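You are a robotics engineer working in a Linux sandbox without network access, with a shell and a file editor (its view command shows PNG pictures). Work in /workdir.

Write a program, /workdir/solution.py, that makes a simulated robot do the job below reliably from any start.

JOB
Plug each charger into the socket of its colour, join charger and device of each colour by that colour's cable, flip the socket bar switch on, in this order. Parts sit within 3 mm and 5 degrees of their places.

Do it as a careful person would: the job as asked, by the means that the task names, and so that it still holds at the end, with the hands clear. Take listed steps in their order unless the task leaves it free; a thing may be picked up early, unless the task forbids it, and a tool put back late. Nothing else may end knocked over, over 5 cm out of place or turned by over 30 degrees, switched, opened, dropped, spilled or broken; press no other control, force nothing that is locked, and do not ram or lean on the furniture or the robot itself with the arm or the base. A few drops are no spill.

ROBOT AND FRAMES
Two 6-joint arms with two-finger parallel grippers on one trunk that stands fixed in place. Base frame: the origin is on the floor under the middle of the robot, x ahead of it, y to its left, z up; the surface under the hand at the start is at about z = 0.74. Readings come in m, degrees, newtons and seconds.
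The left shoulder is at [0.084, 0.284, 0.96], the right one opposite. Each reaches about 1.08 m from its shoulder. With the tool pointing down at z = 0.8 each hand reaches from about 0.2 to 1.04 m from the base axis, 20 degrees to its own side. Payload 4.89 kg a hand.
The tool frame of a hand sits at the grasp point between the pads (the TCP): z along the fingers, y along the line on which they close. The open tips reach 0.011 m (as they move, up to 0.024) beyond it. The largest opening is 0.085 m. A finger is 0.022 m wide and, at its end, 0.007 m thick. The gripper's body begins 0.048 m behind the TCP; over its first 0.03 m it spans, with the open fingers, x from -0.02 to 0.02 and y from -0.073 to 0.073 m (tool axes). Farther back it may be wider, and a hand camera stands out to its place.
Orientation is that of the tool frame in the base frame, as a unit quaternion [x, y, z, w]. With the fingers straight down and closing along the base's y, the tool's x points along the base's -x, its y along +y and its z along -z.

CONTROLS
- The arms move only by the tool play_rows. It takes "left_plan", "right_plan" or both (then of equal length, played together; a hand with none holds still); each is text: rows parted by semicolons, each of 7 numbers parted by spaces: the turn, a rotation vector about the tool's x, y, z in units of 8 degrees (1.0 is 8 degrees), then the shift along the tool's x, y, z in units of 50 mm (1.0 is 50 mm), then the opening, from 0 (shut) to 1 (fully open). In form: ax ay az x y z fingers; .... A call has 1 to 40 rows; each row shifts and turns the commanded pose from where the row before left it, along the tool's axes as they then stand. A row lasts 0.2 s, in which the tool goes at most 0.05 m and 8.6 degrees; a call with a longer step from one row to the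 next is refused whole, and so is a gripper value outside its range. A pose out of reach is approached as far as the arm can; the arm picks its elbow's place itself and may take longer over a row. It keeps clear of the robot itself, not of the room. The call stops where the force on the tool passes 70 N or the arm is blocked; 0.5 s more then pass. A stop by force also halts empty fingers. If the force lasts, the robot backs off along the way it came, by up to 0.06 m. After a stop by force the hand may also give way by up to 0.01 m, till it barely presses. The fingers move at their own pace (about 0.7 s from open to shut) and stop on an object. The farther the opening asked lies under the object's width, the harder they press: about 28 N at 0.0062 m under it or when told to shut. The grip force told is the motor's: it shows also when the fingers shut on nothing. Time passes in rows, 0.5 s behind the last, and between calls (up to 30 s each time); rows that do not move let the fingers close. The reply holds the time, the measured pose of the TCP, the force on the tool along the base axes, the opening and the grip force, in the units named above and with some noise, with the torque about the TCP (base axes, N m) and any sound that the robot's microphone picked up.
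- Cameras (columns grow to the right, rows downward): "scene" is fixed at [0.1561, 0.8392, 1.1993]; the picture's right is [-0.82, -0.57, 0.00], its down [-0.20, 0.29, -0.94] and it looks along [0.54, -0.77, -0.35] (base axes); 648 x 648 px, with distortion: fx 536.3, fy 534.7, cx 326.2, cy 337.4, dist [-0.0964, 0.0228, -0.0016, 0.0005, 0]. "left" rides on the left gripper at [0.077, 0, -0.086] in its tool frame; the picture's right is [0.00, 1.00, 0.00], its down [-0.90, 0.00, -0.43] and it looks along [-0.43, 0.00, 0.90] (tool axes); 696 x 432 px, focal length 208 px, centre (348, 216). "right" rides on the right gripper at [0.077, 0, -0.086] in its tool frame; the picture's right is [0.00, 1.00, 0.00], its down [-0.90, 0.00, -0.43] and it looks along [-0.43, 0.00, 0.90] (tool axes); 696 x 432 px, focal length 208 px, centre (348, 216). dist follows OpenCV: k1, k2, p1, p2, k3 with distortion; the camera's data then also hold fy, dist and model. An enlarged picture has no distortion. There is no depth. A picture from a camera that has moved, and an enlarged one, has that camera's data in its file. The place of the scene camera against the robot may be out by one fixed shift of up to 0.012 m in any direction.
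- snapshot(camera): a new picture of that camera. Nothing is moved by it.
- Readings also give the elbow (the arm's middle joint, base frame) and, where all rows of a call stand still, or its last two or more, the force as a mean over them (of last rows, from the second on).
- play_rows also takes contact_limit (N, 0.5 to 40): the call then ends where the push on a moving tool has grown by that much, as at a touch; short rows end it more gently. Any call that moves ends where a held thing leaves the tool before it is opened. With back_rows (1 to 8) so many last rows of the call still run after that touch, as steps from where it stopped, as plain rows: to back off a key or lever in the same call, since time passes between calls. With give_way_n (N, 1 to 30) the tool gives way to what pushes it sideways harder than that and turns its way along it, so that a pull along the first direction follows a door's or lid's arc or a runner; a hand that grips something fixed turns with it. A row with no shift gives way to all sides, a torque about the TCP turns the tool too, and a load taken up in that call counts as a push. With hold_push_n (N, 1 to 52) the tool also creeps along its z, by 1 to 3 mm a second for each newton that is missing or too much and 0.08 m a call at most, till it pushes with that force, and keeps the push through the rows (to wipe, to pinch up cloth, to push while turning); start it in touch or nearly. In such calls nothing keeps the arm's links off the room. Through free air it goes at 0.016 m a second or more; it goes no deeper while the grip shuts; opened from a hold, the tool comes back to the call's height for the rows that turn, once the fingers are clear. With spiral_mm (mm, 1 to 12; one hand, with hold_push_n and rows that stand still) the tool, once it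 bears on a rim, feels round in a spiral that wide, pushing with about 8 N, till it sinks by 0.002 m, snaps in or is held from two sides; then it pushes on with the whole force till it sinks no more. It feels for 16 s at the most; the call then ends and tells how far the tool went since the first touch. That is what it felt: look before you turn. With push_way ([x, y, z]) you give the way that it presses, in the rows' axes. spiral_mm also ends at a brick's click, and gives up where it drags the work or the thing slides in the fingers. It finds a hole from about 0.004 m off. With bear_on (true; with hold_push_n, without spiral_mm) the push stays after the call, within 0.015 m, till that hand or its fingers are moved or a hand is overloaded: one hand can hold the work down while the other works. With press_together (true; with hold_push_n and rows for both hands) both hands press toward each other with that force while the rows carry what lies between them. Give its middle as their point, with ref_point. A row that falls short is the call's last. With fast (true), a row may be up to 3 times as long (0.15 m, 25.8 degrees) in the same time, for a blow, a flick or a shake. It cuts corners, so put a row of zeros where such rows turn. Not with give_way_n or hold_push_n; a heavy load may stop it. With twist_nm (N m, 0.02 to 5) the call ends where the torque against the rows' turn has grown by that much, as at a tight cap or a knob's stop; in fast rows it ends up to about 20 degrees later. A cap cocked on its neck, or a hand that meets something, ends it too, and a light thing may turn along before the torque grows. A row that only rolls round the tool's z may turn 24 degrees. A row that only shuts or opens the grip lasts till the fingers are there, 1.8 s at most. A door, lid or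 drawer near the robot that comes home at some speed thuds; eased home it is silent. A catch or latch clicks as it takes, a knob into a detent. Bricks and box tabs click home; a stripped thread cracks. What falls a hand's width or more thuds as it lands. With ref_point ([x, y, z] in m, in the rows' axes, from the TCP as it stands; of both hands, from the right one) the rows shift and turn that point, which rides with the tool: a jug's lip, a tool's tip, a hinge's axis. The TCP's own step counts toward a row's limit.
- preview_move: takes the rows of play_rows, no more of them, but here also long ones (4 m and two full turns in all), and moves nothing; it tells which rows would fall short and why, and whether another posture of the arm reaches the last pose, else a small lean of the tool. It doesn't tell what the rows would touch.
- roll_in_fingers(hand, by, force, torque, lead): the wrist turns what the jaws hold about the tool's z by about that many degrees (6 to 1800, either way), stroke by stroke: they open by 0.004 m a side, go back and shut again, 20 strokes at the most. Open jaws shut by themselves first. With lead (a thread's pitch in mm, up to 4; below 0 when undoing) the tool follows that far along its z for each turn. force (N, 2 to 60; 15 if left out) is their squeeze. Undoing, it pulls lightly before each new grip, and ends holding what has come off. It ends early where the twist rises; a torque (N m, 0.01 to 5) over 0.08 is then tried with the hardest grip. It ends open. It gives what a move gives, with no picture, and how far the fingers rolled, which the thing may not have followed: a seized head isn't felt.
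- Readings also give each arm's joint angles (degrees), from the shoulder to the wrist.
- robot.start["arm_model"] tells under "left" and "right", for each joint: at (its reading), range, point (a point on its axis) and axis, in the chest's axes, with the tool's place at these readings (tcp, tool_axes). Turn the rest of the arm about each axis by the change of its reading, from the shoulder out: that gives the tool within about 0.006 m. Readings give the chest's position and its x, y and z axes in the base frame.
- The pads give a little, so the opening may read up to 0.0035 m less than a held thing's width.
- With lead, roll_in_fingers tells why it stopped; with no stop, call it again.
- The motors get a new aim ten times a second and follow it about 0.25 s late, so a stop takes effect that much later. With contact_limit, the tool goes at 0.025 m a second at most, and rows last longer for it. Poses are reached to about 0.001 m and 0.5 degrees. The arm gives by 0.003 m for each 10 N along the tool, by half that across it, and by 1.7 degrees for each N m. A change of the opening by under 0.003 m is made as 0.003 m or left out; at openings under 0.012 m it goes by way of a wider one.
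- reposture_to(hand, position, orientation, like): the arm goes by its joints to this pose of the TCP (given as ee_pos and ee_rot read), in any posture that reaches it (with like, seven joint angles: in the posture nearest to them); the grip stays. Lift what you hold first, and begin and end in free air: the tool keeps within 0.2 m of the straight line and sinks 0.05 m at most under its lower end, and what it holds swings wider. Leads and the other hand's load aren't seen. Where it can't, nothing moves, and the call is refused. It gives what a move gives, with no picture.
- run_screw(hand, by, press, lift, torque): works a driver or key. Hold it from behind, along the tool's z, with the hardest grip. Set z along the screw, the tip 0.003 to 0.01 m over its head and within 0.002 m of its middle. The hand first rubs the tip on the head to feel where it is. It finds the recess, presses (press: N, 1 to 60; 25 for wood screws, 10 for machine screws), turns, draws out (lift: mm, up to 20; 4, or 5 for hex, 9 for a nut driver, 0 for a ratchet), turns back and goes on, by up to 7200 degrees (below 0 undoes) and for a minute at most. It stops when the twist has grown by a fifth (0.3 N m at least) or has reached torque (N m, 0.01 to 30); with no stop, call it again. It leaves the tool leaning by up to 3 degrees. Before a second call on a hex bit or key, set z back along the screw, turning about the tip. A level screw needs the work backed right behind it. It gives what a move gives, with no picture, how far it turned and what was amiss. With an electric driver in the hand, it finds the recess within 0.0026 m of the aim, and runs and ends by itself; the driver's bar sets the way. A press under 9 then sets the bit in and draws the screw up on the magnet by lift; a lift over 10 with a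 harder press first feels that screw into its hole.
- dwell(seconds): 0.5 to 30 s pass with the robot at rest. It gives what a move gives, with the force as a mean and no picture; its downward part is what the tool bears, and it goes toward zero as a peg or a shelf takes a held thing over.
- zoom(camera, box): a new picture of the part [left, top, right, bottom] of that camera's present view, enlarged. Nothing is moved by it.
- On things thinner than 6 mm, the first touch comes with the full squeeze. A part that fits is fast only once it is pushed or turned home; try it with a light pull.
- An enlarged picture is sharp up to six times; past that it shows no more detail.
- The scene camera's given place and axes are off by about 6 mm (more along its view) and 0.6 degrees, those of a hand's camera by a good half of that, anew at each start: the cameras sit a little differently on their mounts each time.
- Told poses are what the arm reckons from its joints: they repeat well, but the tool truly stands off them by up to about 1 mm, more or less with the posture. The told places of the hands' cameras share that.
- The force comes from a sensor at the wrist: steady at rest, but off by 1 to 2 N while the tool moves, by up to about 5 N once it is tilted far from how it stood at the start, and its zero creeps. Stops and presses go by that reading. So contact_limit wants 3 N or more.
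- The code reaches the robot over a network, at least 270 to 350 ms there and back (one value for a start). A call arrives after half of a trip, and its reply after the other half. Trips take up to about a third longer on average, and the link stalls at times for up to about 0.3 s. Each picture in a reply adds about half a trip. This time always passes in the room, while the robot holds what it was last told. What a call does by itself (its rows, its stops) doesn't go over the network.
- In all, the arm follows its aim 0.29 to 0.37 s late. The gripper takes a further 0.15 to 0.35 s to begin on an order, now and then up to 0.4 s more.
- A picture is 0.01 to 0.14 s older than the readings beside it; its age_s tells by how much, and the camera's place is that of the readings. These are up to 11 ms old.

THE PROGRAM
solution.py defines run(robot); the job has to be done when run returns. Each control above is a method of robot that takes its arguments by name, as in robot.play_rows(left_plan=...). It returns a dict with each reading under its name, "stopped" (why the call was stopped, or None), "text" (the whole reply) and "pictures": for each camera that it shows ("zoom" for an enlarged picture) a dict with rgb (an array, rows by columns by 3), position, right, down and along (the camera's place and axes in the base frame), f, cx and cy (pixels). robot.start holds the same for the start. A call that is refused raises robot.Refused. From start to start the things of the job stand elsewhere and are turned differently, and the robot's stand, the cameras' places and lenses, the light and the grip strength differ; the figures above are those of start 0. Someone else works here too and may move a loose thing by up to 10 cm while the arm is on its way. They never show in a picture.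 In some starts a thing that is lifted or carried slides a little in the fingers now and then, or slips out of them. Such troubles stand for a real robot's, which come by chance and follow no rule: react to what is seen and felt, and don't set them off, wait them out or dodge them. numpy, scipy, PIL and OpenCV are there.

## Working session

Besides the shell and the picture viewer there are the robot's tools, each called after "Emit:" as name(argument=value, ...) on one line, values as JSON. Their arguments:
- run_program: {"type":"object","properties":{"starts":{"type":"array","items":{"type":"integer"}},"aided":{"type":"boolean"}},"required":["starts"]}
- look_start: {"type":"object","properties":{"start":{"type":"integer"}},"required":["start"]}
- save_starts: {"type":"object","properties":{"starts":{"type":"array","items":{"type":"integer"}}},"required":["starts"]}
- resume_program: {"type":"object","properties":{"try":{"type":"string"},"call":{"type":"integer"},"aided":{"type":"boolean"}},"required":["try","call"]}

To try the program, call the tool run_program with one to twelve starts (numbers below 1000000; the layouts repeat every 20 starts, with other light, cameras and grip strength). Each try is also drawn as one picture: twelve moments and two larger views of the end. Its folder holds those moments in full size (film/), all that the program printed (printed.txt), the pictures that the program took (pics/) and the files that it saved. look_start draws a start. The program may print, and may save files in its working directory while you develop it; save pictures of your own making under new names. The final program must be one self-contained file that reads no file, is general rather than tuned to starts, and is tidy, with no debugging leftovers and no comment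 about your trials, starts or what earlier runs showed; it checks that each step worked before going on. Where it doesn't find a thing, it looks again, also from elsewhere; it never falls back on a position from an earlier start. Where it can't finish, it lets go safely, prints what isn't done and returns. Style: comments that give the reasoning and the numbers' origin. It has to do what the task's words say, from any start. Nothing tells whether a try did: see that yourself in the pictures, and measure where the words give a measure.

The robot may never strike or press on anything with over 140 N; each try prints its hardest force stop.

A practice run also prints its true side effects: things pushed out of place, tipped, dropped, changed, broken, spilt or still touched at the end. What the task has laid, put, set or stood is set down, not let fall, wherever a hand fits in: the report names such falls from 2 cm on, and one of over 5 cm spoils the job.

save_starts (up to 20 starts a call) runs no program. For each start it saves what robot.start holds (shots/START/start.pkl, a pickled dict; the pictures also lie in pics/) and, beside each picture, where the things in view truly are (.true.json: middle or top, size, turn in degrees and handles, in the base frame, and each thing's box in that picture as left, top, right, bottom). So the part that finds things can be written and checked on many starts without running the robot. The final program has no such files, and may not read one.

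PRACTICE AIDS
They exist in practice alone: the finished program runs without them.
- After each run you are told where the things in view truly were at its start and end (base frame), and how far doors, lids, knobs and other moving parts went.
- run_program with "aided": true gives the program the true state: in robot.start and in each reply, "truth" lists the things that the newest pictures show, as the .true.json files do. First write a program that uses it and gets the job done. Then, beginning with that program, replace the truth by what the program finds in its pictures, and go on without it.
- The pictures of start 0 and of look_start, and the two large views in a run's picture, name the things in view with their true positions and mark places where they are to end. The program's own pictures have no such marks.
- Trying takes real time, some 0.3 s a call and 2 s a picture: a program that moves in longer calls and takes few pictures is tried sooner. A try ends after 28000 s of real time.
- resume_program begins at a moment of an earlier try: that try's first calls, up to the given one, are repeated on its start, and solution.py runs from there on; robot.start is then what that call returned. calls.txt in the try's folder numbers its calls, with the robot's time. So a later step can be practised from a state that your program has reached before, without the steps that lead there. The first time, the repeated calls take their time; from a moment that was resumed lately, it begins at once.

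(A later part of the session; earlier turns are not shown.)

```bash
cd /workdir && sed -n 1,420p src/sol.py
```

```text
"""Plug in the chargers, cable each to the device of its colour, and switch the socket bar on.

Everything is found with the two hand cameras: first roughly by colour, then closely by fitting
a thing's outline to two pictures taken from either side of it. The left hand serves the socket
bar. The devices lie on a loose board, so one hand holds that down while the other pushes a plug in.

Units are mm, degrees and newtons, in the base frame. A pose is [x, y, z, yaw, pitch, roll]; a
plug points along its own x, and a port's x leads into it.
"""
import glob, pickle  #D
from collections import Counter, namedtuple
from contextlib import suppress

import cv2
import numpy as np
from scipy import ndimage
from scipy.optimize import least_squares
from scipy.spatial.transform import Rotation

X, Y, Z = np.eye(3)
LOG = []  #D
RESUME, STOP_AFTER = None, 99  #D
np.set_printoptions(precision=1, suppress=True, linewidth=200)  #D

# The robot, from its data sheet and its arm model.
DOWN = np.diag([-1.0, 1.0, -1.0])         # tool axes with the fingers straight down
CAMERA = np.array([77.0, 0.0, -86.0])     # a hand camera's place in the tool frame
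CAMERA_AXES = np.array([[0, -0.9025, -0.4307], [1, 0, 0], [0, -0.4307, 0.9025]])
FOCAL, PICTURE = 208.0, np.array([696, 432])
FINGERTIP = 24.0                          # how far nearly shut fingers reach beyond the TCP
OPEN = 85.0
STIFFNESS = 4.3                           # N per mm that the arm gives to a level push

# Heights of the parts over the desk. They only start a search; each is measured before a touch.
DESK = 740.0
BOARD_TOP = DESK + 28
SOCKET_LEVEL = DESK + 39.5
TALLEST_DEVICE = DESK + 62
CARRY = DESK + 46                         # a carried thing's underside: over trays and cables,
                                          # yet a short drop should it slip
CLEAR = DESK + 120                        # a TCP this high takes the fingertips over everything
MAP_CORNER = np.array([250, -700])        # plans of the desk: one pixel a mm, from this corner
MAP_SIZE = (850, 1400)

# Ranges of hue, and least saturation, once the picture's colour cast is taken out.
HUES = {"red": (-18, 16, 0.30), "yellow": (39, 70, 0.35), "green": (100, 170, 0.18),
        "purple": (252, 310, 0.20), "wood": (18, 39, 0.28)}
# Weights of R, G and B that set each colour off from grey.
TINTS = {"red": (1, -0.5, -0.5), "yellow": (0.6, 0.4, -1), "green": (-0.8, 1, -0.2),
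         "purple": (0.2, -1, 0.8)}
COLOURS = tuple(TINTS)

# The parts' own sizes. body and nose (prongs or metal shell): length, width, height; level: the
# usual height of its middle where it lies; slot: the opening it goes into; push: a third more
# than it takes to snap it home.
Kind = namedtuple("Kind", "name body rounding nose level slot push")
CHARGER = Kind("charger", (56.5, 40.1, 27.1), 5.0, (15.8, 14.0, 6.3), DESK + 35, None, 28)
WIDE = Kind("wide plug", (23.5, 16.1, 9.0), 2.5, (10.0, 12.0, 4.6), DESK + 8, (12.35, 4.85), 28)
SMALL = Kind("small plug", (23.5, 12.6, 8.1), 2.5, (6.7, 7.5, 2.6), DESK + 8, (9.25, 3.42), 20)
ROCKER = Kind("rocker", (39.0, 21.0, 5.5), 0.8, None, DESK + 81, None, None)
PLUGS = WIDE, SMALL


class Trouble(Exception):
    """A step did not work out; the message says what was seen or felt."""


# ---------------------------------------------------------------- geometry

def turned(yaw=0.0, pitch=0.0, roll=0.0):
    """Axes turned by these angles; a pitch above zero lifts the x axis."""
    return Rotation.from_euler("ZYX", [yaw, -pitch, roll], degrees=True).as_matrix()


def angles(axes):
    return Rotation.from_matrix(axes).as_euler("ZYX", degrees=True) * [1, -1, 1]


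def tool(yaw=0.0, pitch=0.0, roll=0.0):
    """Tool axes, fingers down and the camera behind; a pitch above zero swings them forward."""
    return turned(yaw, pitch, roll) @ DOWN


def level(point, yaw=0.0):
    return np.r_[point[:3], yaw, 0.0, 0.0]


def placed(points, pose):
    return np.asarray(points, float) @ turned(*pose[3:]).T + pose[:3]


def shifted(pose, ahead=0.0, left=0.0, up=0.0):
    return np.r_[pose[:3] + turned(pose[3]) @ [ahead, left, up], pose[3:]]


def wrapped(angle):
    return (angle + 180) % 360 - 180


def distance(a, b):
    return np.linalg.norm(a[:2] - b[:2])


def grid(spans, step):
    """All points of a grid that reaches so far to both sides along each axis."""
    axes = [np.arange(-int(span / step), int(span / step) + 1) * step for span in spans]
    return np.stack(np.meshgrid(*axes, indexing="ij"), -1).reshape(-1, len(spans))


def corners(half):
    return np.array([[i, j, k] for i in (-1, 1) for j in (-1, 1) for k in (-1, 1)]) * half


def tip(kind):
    """How far the end of the nose stands ahead of the body's middle."""
    return kind.body[0] / 2 + kind.nose[0]


# ---------------------------------------------------------------- pictures

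class View:
    """A hand camera's picture with its geometry, corrected for how the camera really sits."""

    def __init__(self, picture, offset, mount, cast):
        self.picture, self.cast = picture, cast
        self.focal = picture["f"]
        self.centre = np.array([picture["cx"], picture["cy"]]) - 0.5
        told = np.array([picture["right"], picture["down"], picture["along"]]).T
        told = Rotation.from_matrix(told).as_matrix()
        self.eye = np.array(picture["position"]) * 1000 - offset + told @ mount[:3]
        self.axes = told @ Rotation.from_rotvec(mount[3:] / 1000).as_matrix()
        self.layers = {}

    def pixel(self, points):
        seen = (np.asarray(points) - self.eye) @ self.axes
        return self.centre + self.focal * seen[..., :2] / seen[..., 2:]

    def ray(self, pixels):
        flat = (np.asarray(pixels) - self.centre) / self.focal
        return np.concatenate([flat, np.ones_like(flat[..., :1])], -1) @ self.axes.T

    def shows(self, points):
        pixels = self.pixel(points)
        return (pixels > 0).all() and (pixels < self.picture["rgb"].shape[1::-1]).all()

    def layer(self, name):
        """How strongly each pixel shows a colour, is 'not' that colour, or is dark.

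        All are ratios to the brightness, so that shade and exposure matter little."""
        if name not in self.layers:
            rgb = cv2.GaussianBlur(self.picture["rgb"].astype(np.float32), (0, 0), 0.9)
            brightness = rgb.mean(2) + 15
            if name in ("dark", "metal"):
                self.layers[name] = -60 * np.log(brightness)
            elif name.startswith("not "):
                self.layers[name] = -self.layer(name[4:])
            else:
                self.layers[name] = 100 * (rgb @ np.float32(TINTS[name])) / brightness
        return self.layers[name]

    def mask(self, colour):
        if "hsv" not in self.layers:
            rgb = cv2.GaussianBlur(self.picture["rgb"].astype(np.float32), (0, 0), 0.7)
            self.layers["hsv"] = cv2.cvtColor(rgb / np.float32(255 * self.cast), cv2.COLOR_RGB2HSV)
        hue, saturation, value = cv2.split(self.layers["hsv"])
        low, high, least = HUES[colour]
        inside = ((hue - low) % 360 < high - low) & (saturation > least) & (value > 0.1)
        return inside.astype(np.float32)

    @staticmethod
    def sample(image, pixels):
        column, row = np.moveaxis(np.rint(pixels).astype(int), -1, 0)
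        return image[row.clip(0, image.shape[0] - 1), column.clip(0, image.shape[1] - 1)]

    def plan(self, image, z, corner=MAP_CORNER, size=MAP_SIZE, scale=1.0):
        """An image of this view laid onto the level plane z: columns along x, rows along y."""
        lens = np.array([[self.focal, 0, self.centre[0]], [0, self.focal, self.centre[1]], Z])
        warp = lens @ self.axes.T @ np.c_[scale * X, scale * Y, np.r_[corner, z] - self.eye]
        return cv2.warpPerspective(image, warp, size, flags=cv2.INTER_LINEAR | cv2.WARP_INVERSE_MAP)

    def edges(self, name, pixels, normals, reach):
        """Along each normal, the place within reach where a layer falls most steeply."""
        steps = np.arange(-reach - 1, reach + 1.01, 0.25)
        across = normals[:, None] * steps[:, None]
        along = (normals[:, ::-1] * [-1, 1])[:, None] * np.arange(-2, 3)[:, None]
        places = pixels[:, None, None] + across[:, :, None] + along[:, None]
        profile = ndimage.map_coordinates(self.layer(name), [places[..., 1], places[..., 0]],
                                          order=1, cval=np.nan).mean(2)
        fall = -4 * ndimage.gaussian_filter1d(np.nan_to_num(profile), 3, order=1, mode="nearest")
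        if name == "metal":               # bright or dark, by what it mirrors
            fall = abs(fall)
        peak = fall.argmax(1).clip(1, len(steps) - 2)
        before, top, after = (fall[np.arange(len(peak)), peak + k] for k in (-1, 0, 1))
        found = ~np.isnan(profile).any(1) & (abs(steps[peak]) < reach + 0.3) & (top > 1)
        offset = steps[peak] + (before - after) / (8 * (before - 2 * top + after) - 1e-9)
        return pixels + normals * offset[:, None], found


def colour_cast(rgb):
    """The tint of the room's grey things, which fill most of a wide picture."""
    rgb = rgb.reshape(-1, 3).astype(float)
    brightness = rgb.mean(1)
    grey = (np.ptp(rgb, axis=1) < 0.25 * rgb.max(1)) & (brightness > 40) & (brightness < 235)
    return np.median(rgb[grey] / brightness[grey, None], 0)


# ---------------------------------------------------------------- outlines of things

# One convex piece of a thing: the layer it shows in, its vertices, and which of its outline counts.
Part = namedtuple("Part", "layer vertices counts", defaults=[None])


def rounded_box(size, radius, chamfer):
    length, width, height = size
    arc = np.linspace(0, np.pi / 2, 5)
    return np.array([(end * (length / 2 - back),
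                      side * (width / 2 - radius + (radius - inset) * np.cos(a)),
                      top * (height / 2 - radius + (radius - inset) * np.sin(a)))
                     for end in (-1, 1) for back, inset in ((0, chamfer), (chamfer, 0))
                     for side in (-1, 1) for top in (-1, 1) for a in arc])


def upright(width, height):
    return corners([0, width / 2, height / 2])[:4]


def shape(colour, kind, held=False):
    if kind in (CHARGER, ROCKER):
        # The pads mirror the colour, which blurs the sides wherever they are seen against them.
        return [Part(colour, rounded_box(kind.body, kind.rounding, kind.rounding / 4),
                     lambda points: (points[:, 0] < -14) | (points[:, 0] > 26.5) | (not held))]

    def body_counts(points):
        # The cable hides the middle of the rear edge, and the pads hide the sides.
        x, y = points[:, 0], points[:, 1]
        return ((x > -10) | (abs(y) > 3.4)) & ((abs(x) > 10.5) | (not held))

    front = kind.body[0] / 2
    shell = rounded_box(kind.nose, 1.0 if kind is SMALL else 0.1, 0.05)
    return [Part(colour, rounded_box(kind.body, kind.rounding, 0.4), body_counts),
            Part("metal", shell + (front + kind.nose[0] / 2) * X,
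                 lambda points: points[:, 0] > front + 3.5)]


def port_shape(colour, kind):
    if kind is not CHARGER:
        return [Part("dark", upright(*kind.slot))]

    def straight(points):
        return (abs(points[:, 1]) < 21) | (abs(points[:, 2] + 1.8) < 15)

    # A socket has a coloured frame with round corners, 5.3 mm wide; a charger sits 1.8 mm high in it.
    return [Part(colour, upright(63.0, 51.7) - 1.8 * Z, straight),
            Part("not " + colour, upright(52.4, 41.1) - 1.8 * Z, straight)]


def outline(view, part, pose, gap=4):
    """Points of a part along its outline in a view, with their outward normals in the picture."""
    pixels = view.pixel(placed(part.vertices, pose))
    hull = cv2.convexHull(pixels.astype(np.float32), returnPoints=False)[:, 0]
    points, normals = [], []
    for i, j in zip(hull, np.roll(hull, -1)):
        side = pixels[j] - pixels[i]
        count = int(np.linalg.norm(side) / gap)
        for k in range(count):
            normal = side[::-1] * [1, -1] / np.linalg.norm(side)
            normals.append(normal * np.sign(normal @ (pixels[i] - pixels[hull].mean(0))))
            points.append(part.vertices[i] + (part.vertices[j] - part.vertices[i]) * (k + 0.5) / count)
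    points, normals = np.reshape(points, (-1, 3)), np.reshape(normals, (-1, 2))
    counts = part.counts(points) if part.counts else slice(None)
    return points[counts], normals[counts]


def search(views, parts, poses, shifts, band=3):
    """Of these poses with each of these shifts, the one with most contrast across the outline.

    Each side weighs the same, or a long dark line would pass for a slot."""
    best, best_score = None, -np.inf
    for pose in poses:
        score = np.zeros(len(shifts))
        for view in views:
            moved = view.pixel(pose[:3] + shifts) - view.pixel(pose[:3])
            for part in parts:
                points, normals = outline(view, part, pose, gap=6)
                pixels = view.pixel(placed(points, pose)) + moved[:, None]
                layer = cv2.GaussianBlur(view.layer(part.layer), (0, 0), band / 3)
                contrast = np.tanh((view.sample(layer, pixels - band * normals)
                                    - view.sample(layer, pixels + band * normals)) / 20)
                side = np.rint(np.arctan2(*normals.T) / (np.pi / 2)).astype(int) % 4
                weights = 1 / np.bincount(side)[side]
                score += abs(contrast) @ weights / 2 if part.layer == "metal" else contrast @ weights
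        if score.max() > best_score:
            best, best_score = np.r_[pose[:3] + shifts[score.argmax()], pose[3:]], score.max()
    return best


def fit(views, parts, pose, leeway, off, tag=None):
    """Pull a pose onto the edges in the pictures, which may at first lie so many mm off.

    leeway is how far each of the pose's numbers may be out. Returns the pose and the share of
    its outline that then lies on an edge."""
    start, leeway = np.array(pose, float), np.array(leeway, float)
    change = np.zeros(6)                  # in units of the leeway
    pixels_off = off * views[0].focal / np.linalg.norm(start[:3] - views[0].eye)
    for reach in [*np.geomspace(max(pixels_off, 4), 3, 4), 3]:
        pose, matches, total = start + change * leeway, [], 0
        for view in views:
            for part in parts:
                points, normals = outline(view, part, pose)
                # Any edge passes for metal, so that counts only once the body is nearly right.
                if len(points) and (part.layer != "metal" or reach < 9):
                    edge, found = view.edges(part.layer, view.pixel(placed(points, pose)),
                                             normals, reach)
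                    matches.append((view, points[found], normals[found], edge[found]))
                    total += len(points)

        def misses(trial):
            axes, middle = turned(*(start + trial * leeway)[3:]), (start + trial * leeway)[:3]
            return np.concatenate([((view.pixel(points @ axes.T + middle) - edge) * normals).sum(1)
                                   for view, points, normals, edge in matches] + [[]])

        def costs(trial, noise=max(0.6, reach / 5)):
            off = misses(trial) / noise   # Cauchy's loss, so that a foreign edge counts little
            return np.r_[np.sign(off) * np.sqrt(np.log1p(off ** 2)), 1.5 * trial]

        change = least_squares(costs, change, method="lm", xtol=1e-4, ftol=1e-5).x
    pose, support = start + change * leeway, (abs(misses(change)) < 1.5).sum() / max(total, 1)
    if tag: draw(tag, views, parts, pose, matches, support)  #D
    return pose, support


def draw(tag, views, parts, pose, matches, support):  #D
    print("   fit", len(LOG), tag, pose, "%.2f" % support)  #D
    ims = {id(v): v.picture["rgb"][..., ::-1].copy() for v in views}  #D
    for v in views:  #D
        for part in parts:  #D
            hull = cv2.convexHull(v.pixel(placed(part.vertices, pose)).astype(np.float32))  #D
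            cv2.polylines(ims[id(v)], [(hull * 16).astype(np.int32)], True, (255, 255, 0), 1, cv2.LINE_AA, 4)  #D
    for v, _, _, edge in matches:  #D
        for u in edge: cv2.circle(ims[id(v)], tuple(np.rint(u).astype(int)), 1, (0, 0, 255), -1)  #D
    cv2.imwrite("fit_%03d_%s.jpg" % (len(LOG), tag), np.hstack(list(ims.values())))  #D
#D
#D
# ---------------------------------------------------------------- finding things by colour

def disc(diameter):
    return cv2.getStructuringElement(cv2.MORPH_ELLIPSE, (diameter, diameter))


def patches(view, colour, z, thinnest, gaps=1):
    """Patches of a colour on the plane z, thin lines left out: (pose, length, width) of each."""
    plan = (view.plan(view.mask(colour), z) > 0.5).astype(np.uint8)
    plan = cv2.morphologyEx(plan, cv2.MORPH_CLOSE, disc(gaps))
    contours = cv2.findContours(cv2.morphologyEx(plan, cv2.MORPH_OPEN, disc(thinnest)),
                                cv2.RETR_EXTERNAL, cv2.CHAIN_APPROX_SIMPLE)[0]
    for contour in contours:
        middle, (length, width), yaw = cv2.minAreaRect(contour)
        if width > length:
            length, width, yaw = width, length, yaw + 90
        yield level(np.r_[middle + MAP_CORNER, z], wrapped(yaw)), length + 1, width + 1


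def places_in(plan):
    return np.argwhere(plan)[:, ::-1] + MAP_CORNER


def middle_of_things(view, side):
    """The middle of the stretch that coloured things take up on one side of the desk, or None."""
    coloured = sum(view.mask(colour) for colour in COLOURS)
    plan = (view.plan(coloured, BOARD_TOP) > 0.5).astype(np.uint8)
    places = places_in(cv2.morphologyEx(plan, cv2.MORPH_OPEN, disc(7)))
    places = places[places[:, 1] * side > 0]
    return np.percentile(places, [1, 99], axis=0).mean(0) if len(places) > 2000 else None


# A rectangle on the desk: the pose of its middle, and half its length and width.
Area = namedtuple("Area", "pose half")


def within(area, points, margin=0.0):
    local = (points[..., :2] - area.pose[:2]) @ turned(area.pose[3])[:2, :2]
    return (abs(local) < np.add(area.half, margin)).all(-1)


def find_board(view):
    """The devices' board, heading away from the robot. Its near side adds some 15 mm to it."""
    for pose, length, width in patches(view, "wood", BOARD_TOP, 3):
        if 300 < length < 480 and 150 < width < 240:
            pose[3] = wrapped(2 * (pose[3] + 90)) / 2
            return Area(pose, np.array([width, length]) / 2)
    return None


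def find_rests(view, board):
    """Places on the board's far half with bare wood all round, wide enough for shut fingers."""
    bare = cv2.morphologyEx((view.plan(view.mask("wood"), BOARD_TOP) > 0.5).astype(np.uint8),
                            cv2.MORPH_CLOSE, disc(3))
    places = places_in(ndimage.distance_transform_edt(bare) > 15)
    return places[within(Area(shifted(board.pose, board.half[0] + 15), board.half), places)]


def find_device(view, board, colour):
    """The middle of a device's near side, which holds its port."""
    plan = (view.plan(view.mask(colour), BOARD_TOP) > 0.5).astype(np.uint8)
    plan[plan > 0] = within(board, places_in(plan), 5)
    labels, count = ndimage.label(plan)
    if not count:
        return None
    # A phone shows only a rim of colour, so the largest patch counts with all that it encloses.
    rim = np.argwhere(labels == 1 + np.bincount(labels[labels > 0] - 1).argmax())[:, ::-1]
    solid = cv2.fillConvexPoly(np.zeros_like(plan), cv2.convexHull(rim.astype(np.int32)), 1)
    axes = turned(board.pose[3])[:2, :2]
    local = places_in(solid) @ axes
    if len(local) < 1500:
        return None
    near = local[local[:, 0] < local[:, 0].min() + 12]
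    front = axes @ [np.percentile(near[:, 0], 10), near[:, 1].mean()]
    return level(np.r_[front, BOARD_TOP + 10], board.pose[3])
```

```bash
cd /workdir && sed -n 420,800p src/sol.py
```

```text
def find_clearings(view, radius):
    """Places on the desk with no colour and no edge within a radius."""
    shade = cv2.GaussianBlur(view.plan(view.layer("dark"), DESK + 4), (0, 0), 2)
    busy = np.hypot(*np.gradient(shade)) > 0.9
    busy |= view.plan(1 - sum(view.mask(colour) for colour in HUES), DESK + 4) < 0.5
    return places_in(ndimage.distance_transform_edt(~busy) > radius)


def find_sockets(view):
    """Each colour's socket: a ring of that colour, upright, with none of it inside or outside."""
    places = np.c_[grid((240, 420), 3.0), np.zeros(161 * 281)] + [0, 0, SOCKET_LEVEL]
    places[:, :2] += view.eye[:2] + [280, 0]
    ring = np.array([[0, y, z] for y in (-29, 29) for z in (-10, 10)]
                    + [[0, y, z] for y in (-14, 14) for z in (-23, 23)])
    pixels = [view.pixel(places[:, None] + size * ring) for size in (0.72, 1.0, 1.28)]
    contrast = []
    for colour in COLOURS:
        inside, on, outside = (view.sample(view.layer(colour), p) for p in pixels)
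        contrast.append(on - np.maximum(inside, outside))
    strongest = np.argmax(np.mean(contrast, 2), 0)      # red and yellow show in each other's layer
    sockets = {}
    for index, colour in enumerate(COLOURS):
        score = np.tanh(contrast[index] / 10).mean(1) * (strongest == index)
        if score.max() > 0.7:
            sockets[colour] = places[score.argmax()]
        if DEBUG_FIND: print("   socket", colour, places[score.argmax()], "%.2f" % score.max(), "next %.2f" % score[np.linalg.norm(places - places[score.argmax()], axis=1) > 30].max())  #D
    if len(sockets) < len(COLOURS):
        return {}
    return in_a_row(sockets)


def in_a_row(sockets):
    """The sockets' poses, all heading square to the line through them."""
    row = np.array(list(sockets.values()))
    yaw = -np.degrees(np.arctan(np.polyfit(row[:, 1], row[:, 0], 1)[0]))
    return {key: level(place, yaw) for key, place in sockets.items()}


DEBUG_FIND = False  #D
STEEP = 30  #D
def spot(view, colour, kind):
    """Rough poses of the things of this colour and kind that lie in a view, the likeliest first."""
    length, width, height = kind.body
    plug, leeway, found = kind in PLUGS, [5, 5, 2, 10, 0, 0], []

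    def cable_behind(way):
        rear = grid((4, 3, 0), 1.0) - (length / 2 + 8) * X
        return view.sample(view.mask(colour), view.pixel(placed(rear, way))).sum()

    def prongs_ahead(way):
        # Two thin lines 12.5 mm apart, light or dark. In doubt they are taken to face the bar.
        ahead = grid((2, 14, 0), 0.5) + np.c_[[length / 2 + 12] * 4, [0] * 4, [-3, 0, 3, 6]][:, None]
        shade = view.sample(view.layer("dark"), view.pixel(placed(ahead, way))).reshape(4, 9, -1).mean(1)
        left, right = shade[:, :-10] - shade[:, 5:-5], shade[:, 10:] - shade[:, 5:-5]
        line = np.maximum(np.minimum(left, right), np.minimum(-left, -right))
        return np.minimum(line[:, :-25], line[:, 25:]).max() + 1.5 * np.cos(np.radians(way[3]))

    # Cables are 4 mm thick and letters 9 mm high; seen at a slant, a thing's sides add to its size.
    for pose, long, short in patches(view, colour, kind.level, 9 if plug else 15, 1 if plug else 11):
        if not (0.75 * length < long < 1.2 * length + 1.3 * height
                and 0.7 * width < short < 1.2 * width + 1.3 * height
                and view.shows(pose[:3] + corners([long / 2 + 6, long / 2 + 6, 0]))):
            continue
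        ways = [level(pose, wrapped(pose[3] + turn)) for turn in (0, 180, 90, 270)]
        if plug:
            pose = max(ways, key=cable_behind)
            fits = {other: fit([view], shape(colour, other), pose, leeway, 4) for other in PLUGS}
            if DEBUG_FIND: print("   plug", colour, pose, long, short, [(k.name, f[0], round(f[1], 2)) for k, f in fits.items()])  #D
            if max(fits, key=lambda other: fits[other][1]) is kind:
                found.append(fits[kind])
        else:
            # A charger lies in its tray, or 21.5 mm lower on the desk.
            sight = np.r_[(pose[:3] - view.eye) / (view.eye[2] - pose[2]), 0, 0, 0]
            pose, support = max((fit([view], shape(colour, kind), pose + lower * sight, leeway, 8)
                                 for lower in ((0, 21.5) if kind is CHARGER else (0,))),
                                key=lambda pair: pair[1])
            ways = [level(pose, wrapped(pose[3] + turn)) for turn in (0, 180)]
            if DEBUG_FIND: print("   thing", colour, pose, long, short, round(support, 2), [round(prongs_ahead(w)) for w in ways])  #D
            found.append((max(ways, key=prongs_ahead), support))
    return [pose for pose, support in sorted(found, key=lambda pair: -pair[1]) if support > 0.45]


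# ---------------------------------------------------------------- how a camera sits

def match_features(views, target):
    """Pixels of the same spots in all views (NaN where unseen), matched on plans of the desk."""
    scale, half = 0.45, np.array([110, 170])
    corner, size = target[:2] - half, tuple(int(n) for n in 2 * half / scale)
    sift = cv2.SIFT_create(3000, contrastThreshold=0.004)
    features = []
    for view in views:
        grey = cv2.cvtColor(view.picture["rgb"], cv2.COLOR_RGB2GRAY)
        plan = view.plan(grey, target[2], corner, size, scale)
        shown = cv2.erode(view.plan(np.full_like(grey, 255), target[2], corner, size, scale), disc(21))
        keys = list({key.pt: key for key in sift.detect(plan, shown)}.values())
        for key in keys:
            key.angle = 0                 # all plans lie the same way round
        keys, descriptors = sift.compute(plan, keys)
        if len(keys) < 20:
            raise Trouble("too little detail in the pictures to calibrate a camera")
        places = (np.array([key.pt for key in keys]) - 0.25) * scale + corner
        features.append((np.c_[places, np.full(len(keys), target[2])], descriptors))
    first, first_descriptors = features[0]
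    tracks = np.full((len(first), len(views), 2), np.nan)
    tracks[:, 0] = views[0].pixel(first)
    for index in range(1, len(views)):
        places, descriptors = features[index]
        near = (np.linalg.norm(first[:, None] - places, axis=2) < 25).astype(np.uint8)
        for pair in cv2.BFMatcher().knnMatch(first_descriptors, descriptors, k=2, mask=near):
            if len(pair) == 2 and pair[0].distance < 0.75 * pair[1].distance:
                tracks[pair[0].queryIdx, index] = views[index].pixel(places[pair[0].trainIdx])
    return tracks[(~np.isnan(tracks[..., 0])).sum(1) >= 2]


def solve_mount(pictures, offset, target):
    """The camera's shift (mm) and turn (mrad) on its mount that make the rays of each spot meet."""
    def views_with(mount):
        return [View(picture, offset, mount, None) for picture in pictures]

    def misses(mount, tracks):
        views, seen, pixels = views_with(mount), ~np.isnan(tracks[..., 0]), np.nan_to_num(tracks)
        rays = np.stack([view.ray(pixels[:, i]) for i, view in enumerate(views)], 1)
        rays /= np.linalg.norm(rays, axis=2, keepdims=True)
        across = (np.eye(3) - rays[..., None] * rays[..., None, :]) * seen[..., None, None]
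        pull = np.einsum("tvij,vj->ti", across, [view.eye for view in views])
        spots = np.linalg.solve(across.sum(1) + 1e-9 * np.eye(3), pull[..., None])[..., 0]
        return (np.stack([view.pixel(spots) for view in views], 1) - pixels) * seen[..., None], spots

    mount = np.zeros(6)
    tracks = match_features(views_with(mount), target)
    # False matches are shed in rounds, as the pixels allowed shrink to the pictures' noise.
    for noise, allowed in ((4, 25), (2, 8), (1, 3), (0.5, 1.5), (0.3, 1.2)):
        off, spots = misses(mount, tracks)
        good = tracks[(abs(off).max((1, 2)) < allowed) & (abs(spots[:, 2] - target[2]) < 60)]
        if len(good) < 30:
            raise Trouble("too few spots agree to calibrate a camera")
        mount = least_squares(lambda trial: np.r_[misses(trial, good)[0].ravel(), trial / 20],
                              mount, loss="cauchy", f_scale=noise).x
    print("   mount", mount, offset, (~np.isnan(good[..., 0])).sum(0))  #D
    return mount


# ---------------------------------------------------------------- a hand

class Hand:
    """One arm with its fingers and camera. Rows are steps, so it keeps the pose last aimed at."""

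    def __init__(self, robot, side):
        self.robot, self.side, self.sign = robot, side, 1 if side == "left" else -1
        self.base = 1000 * (np.array(robot.start["chest position"])
                            + robot.start["arm_model"][side]["point"][0])
        self.read(robot.start)
        self.resync()
        self.asked = OPEN                 # the opening that the next rows ask for
        self.grip = None                  # a held thing's (axes, middle) in the tool frame
        self.width = 0.0                  # and the opening with which it was taken
        self.snapped = False              # whether it has been heard to snap home
        self.mount, self.offsets, self.cast = np.zeros(6), [], None
        self.parked, self.way_back = False, []

    def read(self, reply):
        self.reply = reply
        self.place = 1000 * np.array(reply[self.side + "_ee_pos"])
        self.axes = Rotation.from_quat(reply[self.side + "_ee_rot"]).as_matrix()
        self.opening = 1000 * reply[self.side + "_opening"]
        self.force = np.array(reply[self.side + "_contact_force"])
        self.torque = np.array(reply[self.side + "_ft_torque"])

    def resync(self, lead=0.0):
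        """Take the aim from the readings; under load it leads them by what the arm gives."""
        self.aim, self.samples = (self.place + lead, self.axes), 1

    # The arm's links, from its model: 425 and 392 mm, which span 795 mm with the elbow still well
    # bent; the wrist adds 100 mm, stands 133 mm to the side and lies 242 mm behind the TCP.

    def beyond_reach(self, place, axes=DOWN):
        wrist = place - 242 * axes[:, 2] - self.base
        return np.hypot(wrist[..., 0], wrist[..., 1]) - 100 - np.sqrt(795 ** 2 - wrist[..., 2] ** 2)

    def facing(self, place):
        """The yaw at which the last joint is in the middle of its 350 degrees."""
        x, y = place[:2] - self.base[:2]
        return np.degrees(np.arctan2(y, x) + self.sign * np.arcsin(133 / max(np.hypot(x, y), 200)))

    def can_turn(self, place, yaw):
        return abs(wrapped(yaw - self.facing(place))) < 165

    def can_take(self, pose):
        return self.beyond_reach(pose[:3] + 25 * Z) < -5 and self.can_turn(pose, pose[3])

    def rows(self, way, step):
        rows, (place, axes) = [], self.aim
        for goal, goal_axes in way:
            ends = []
            for p, a in ((place, axes), (goal, goal_axes)):
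                yaw, pitch, roll = angles(a @ DOWN)
                ends.append(np.r_[p, self.facing(p) + wrapped(yaw - self.facing(p)), pitch, roll])
            change = ends[1] - ends[0]
            count = max(np.linalg.norm(change[:3]) / step, np.linalg.norm(change[3:]) / 7.5, 1)
            for pose in np.linspace(*ends, int(np.ceil(count)) + 1)[1:]:
                turn = Rotation.from_matrix(axes.T @ tool(*pose[3:])).as_rotvec(degrees=True)
                rows.append([*turn / 8, *axes.T @ (pose[:3] - place) / 50])
                place, axes = pose[:3], tool(*pose[3:])
        return rows

    def play(self, rows, **options):
        for first in range(0, len(rows), 40):
            plan = "; ".join(" ".join(f"{value:.5f}" for value in [*row, self.asked / OPEN])
                             for row in rows[first:first + 40])
            self.read(self.robot.play_rows(**{self.side + "_plan": plan}, **options))
            self.parked = False
            self.snapped |= "snap" in self.reply["text"]
            self.note(options)  #D
            if self.reply["stopped"]:
                break
        if self.grip and self.opening < self.width - 4:
            self.grip = None
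            self.resync()
            raise Trouble("it slipped out of the fingers")

    def note(self, options):  #D
        extra = [l[:170] for l in self.reply["text"].split("\n") if not l.startswith(("left_", "right_", "chest", "t:", "left joints", "right joints", "stops so far"))]  #D
        o = "left" if self.side == "right" else "right"  #D
        if "hold_push_n" in options and abs(self.reply[o + "_contact_force"][2]) > 6: extra.append("holder %s %s" % (np.array(self.reply[o + "_contact_force"]), 1000 * np.array(self.reply[o + "_ee_pos"])))  #D
        if options or extra: print("  ", self.side[0], "t", self.reply["t"], self.place, angles(self.axes @ DOWN), "F", self.force, "o %.1f" % self.opening, {k: v for k, v in options.items() if k != "push_way"}, extra)  #D
#D
    def go(self, *way, step=45, still=1, free=True):
        """Move through (place, axes) poses; free says that the hand is to end in free air."""
        self.play(self.rows(way, step) + [[0] * 6] * still)
        self.aim = way[-1]
        if self.reply["stopped"]:
            self.resync()
            raise Trouble(f"the {self.side} hand was stopped on its way")
        miss = self.place - self.aim[0]
        if free and np.linalg.norm(miss) > 2:
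            print("   missed", self.side, self.aim[0], miss)  #D
            self.resync()
        elif free:
            # Poses are reached to some 0.4 mm; the mean of the misses is the error of the aim kept.
            self.samples = min(self.samples + 1, 6)
            turn = Rotation.from_matrix(self.axes @ self.aim[1].T).as_rotvec() / self.samples
            self.aim = (self.aim[0] + miss / self.samples,
                        Rotation.from_rotvec(turn).as_matrix() @ self.aim[1])

    def travel(self, place, axes):
        """Take the empty hand over everything to a pose, or as near to it as the arm reaches."""
        outward = np.r_[place[:2] - self.base[:2], 0]
        place = place - max(self.beyond_reach(place, axes), 0) * outward / np.linalg.norm(outward)
        way = [(place, axes)]
        if distance(place, self.aim[0]) > 70:
            if place[2] < CLEAR:
                way.insert(0, (np.r_[place[:2], CLEAR], axes))
            if self.aim[0][2] < CLEAR:
                way.insert(0, (np.r_[self.aim[0][:2], CLEAR], self.aim[1]))
        self.go(*way)

    def park(self):
        """Draw back and up on the arm's own side, out of the other's way."""
        if self.way_back:
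            way, self.way_back = self.way_back, []
            self.go(*way)
        if not self.parked:
            self.travel(np.array([350, self.sign * 340, DESK + 270]), DOWN)
            self.parked = True

    def touch(self, near, beyond, axes, force=5):
        """Go briskly to near and slowly on toward beyond; says whether something was met."""
        brisk, self.aim = self.rows([(near, axes)], 5), (near, axes)
        self.play(brisk + self.rows([(beyond, axes)], 1.2), contact_limit=force)
        self.aim = beyond, axes
        if self.reply["stopped"]:
            self.resync()
        return bool(self.reply["stopped"])

    def press(self, way, force, seconds, **options):
        """Push along a way with a steady force, which builds up by some 25 N a second."""
        self.play([[0] * 6] * round(seconds / 0.2), hold_push_n=force,
                  push_way=[float(value) for value in self.axes.T @ way], **options)
        self.resync(0.0 if self.reply["stopped"] else way * max(-self.force @ way, 0) / STIFFNESS)

    def bearing_side(self):
        """Which fingertip stands on something, by the torque of a press: +1 for the left one."""
        unloaded = self.torque
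        self.press(-Z, 10, 1.0)
        print("   torque", 1000 * unloaded, 1000 * self.torque)  #D
        return np.sign(np.cross(Z, self.torque - unloaded) @ self.axes[:, 1])

    def fingers(self, opening):
        self.asked = opening
        self.play([[0] * 6])

    def regard_as_held(self, pose):
        self.grip = self.axes.T @ turned(*pose[3:]), self.axes.T @ (pose[:3] - self.place)

    def held_pose(self):
        return np.r_[self.place + self.axes @ self.grip[1], angles(self.axes @ self.grip[0])]

    def bringing(self, pose):
        """The tool's (place, axes) that put the held thing at a pose."""
        axes = turned(*pose[3:]) @ self.grip[0].T
        return pose[:3] - axes @ self.grip[1], axes

    def let_go(self):
        """Open by 4 mm a side, too little to meet a neighbour, and rise straight out."""
        self.grip = None
        self.fingers(min(self.opening + 8, OPEN))
        self.go((np.r_[self.place[:2], max(self.place[2], CLEAR)], self.axes))

    def look(self, points=None, box=(0, 0, *PICTURE), tag=""):
        """A picture enlarged to take in these points, six times at most; else of a box."""
        if points is not None:
            seen = (points - self.place - self.axes @ CAMERA) @ self.axes @ CAMERA_AXES - self.mount[:3]
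            pixels = FOCAL * seen[:, :2] / seen[:, 2:] + PICTURE / 2
            half = PICTURE / 2 * np.clip((np.ptp(pixels, axis=0) / PICTURE).max(), 1 / 6, 1)
            middle = np.clip((pixels.min(0) + pixels.max(0)) / 2, half, PICTURE - half)
            box = np.rint([*middle - half, *middle + half])
        picture = self.robot.zoom(camera=self.side, box=[int(v) for v in box])["pictures"]["zoom"]
        # The camera's told place has a small fixed offset from where the arm's readings put it.
        self.offsets.append(1000 * np.array(picture["position"]) - self.place - self.axes @ CAMERA)
        if self.cast is None:
            self.cast = colour_cast(picture["rgb"])
        LOG.append(dict(side=self.side, p=self.place, R=self.axes, pic=picture, tag=tag, offset=self.offset(), mount=self.mount, cast=self.cast, t=self.reply["t"]))  #D
        return View(picture, self.offset(), self.mount, self.cast)

    def offset(self):
        return np.median(self.offsets[:9], 0)

    def overlook(self, x, y, up=340):
        """A picture of the desk around (x, y) from high up, cut off short of the fingers."""
        self.asked = OPEN
        self.travel(np.array([x - up / 4, y, DESK + up]), tool(0, 15))
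        return self.look(box=(146, 0, 550, 251), tag="survey")

    def calibrate(self, target):
        """The camera sits up to 8 mm off its told place. Six looks at one spot, turned about
        every axis, show by how much."""
        self.asked, pictures = OPEN, []
        sight = np.array([-0.3, 0, 0.954])    # in the tool frame, clear of the fingers
        for shift, turn in (((0, 0), (0, 0, 0)), ((0, 70), (0, 0, 0)), ((0, 0), (35, 0, 20)),
                            ((-20, 0), (0, 22, 0)), ((0, 0), (-35, 0, -20)), ((-50, -40), (0, 0, 0))):
            axes = tool(*turn)
            self.travel(target + np.r_[shift, 0] - axes @ (250 * sight + CAMERA), axes)
            pictures.append(self.look(target + corners([70, 130, 0]), tag="cal").picture)
        self.mount = solve_mount(pictures, self.offset(), target)


# ---------------------------------------------------------------- the job

class Job:
    """What is known of the desk, and the steps of the work. A thing is a (colour, kind) pair."""

    def __init__(self, robot):
        self.left, self.right = Hand(robot, "left"), Hand(robot, "right")
        self.middles = {}                 # hand: the middle of its half of the things
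        self.board = self.rests = self.bar = None
        self.ports = {}                   # thing: the opening that it goes into
        self.loose = {}                   # thing: where it was last seen lying
        self.seated = {}                  # thing: where it sits, plugged in
        self.failures = Counter()         # thing: how many goes at it have failed
        self.switched_on = False

    def other(self, hand):
        return self.right if hand is self.left else self.left

    def plugger(self, thing):
        """The hand that plugs a thing in. For a device, the other has to get round to the board."""
        if thing[1] is SMALL and self.ports[thing][1] < self.board.pose[1] + self.board.half[1] / 2:
            return self.right
        return self.left

    # Finding things.

    def get_bearings(self):
        for hand in self.left, self.right:
            for x, y in (540, 250), (420, 150), (660, 350):
                hand.travel(np.array([x, hand.sign * y, DESK + 340]), tool(0, 10))
                self.middles[hand] = middle_of_things(hand.look(tag="wide"), hand.sign)
                if self.middles[hand] is not None:
                    break
            else:
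```

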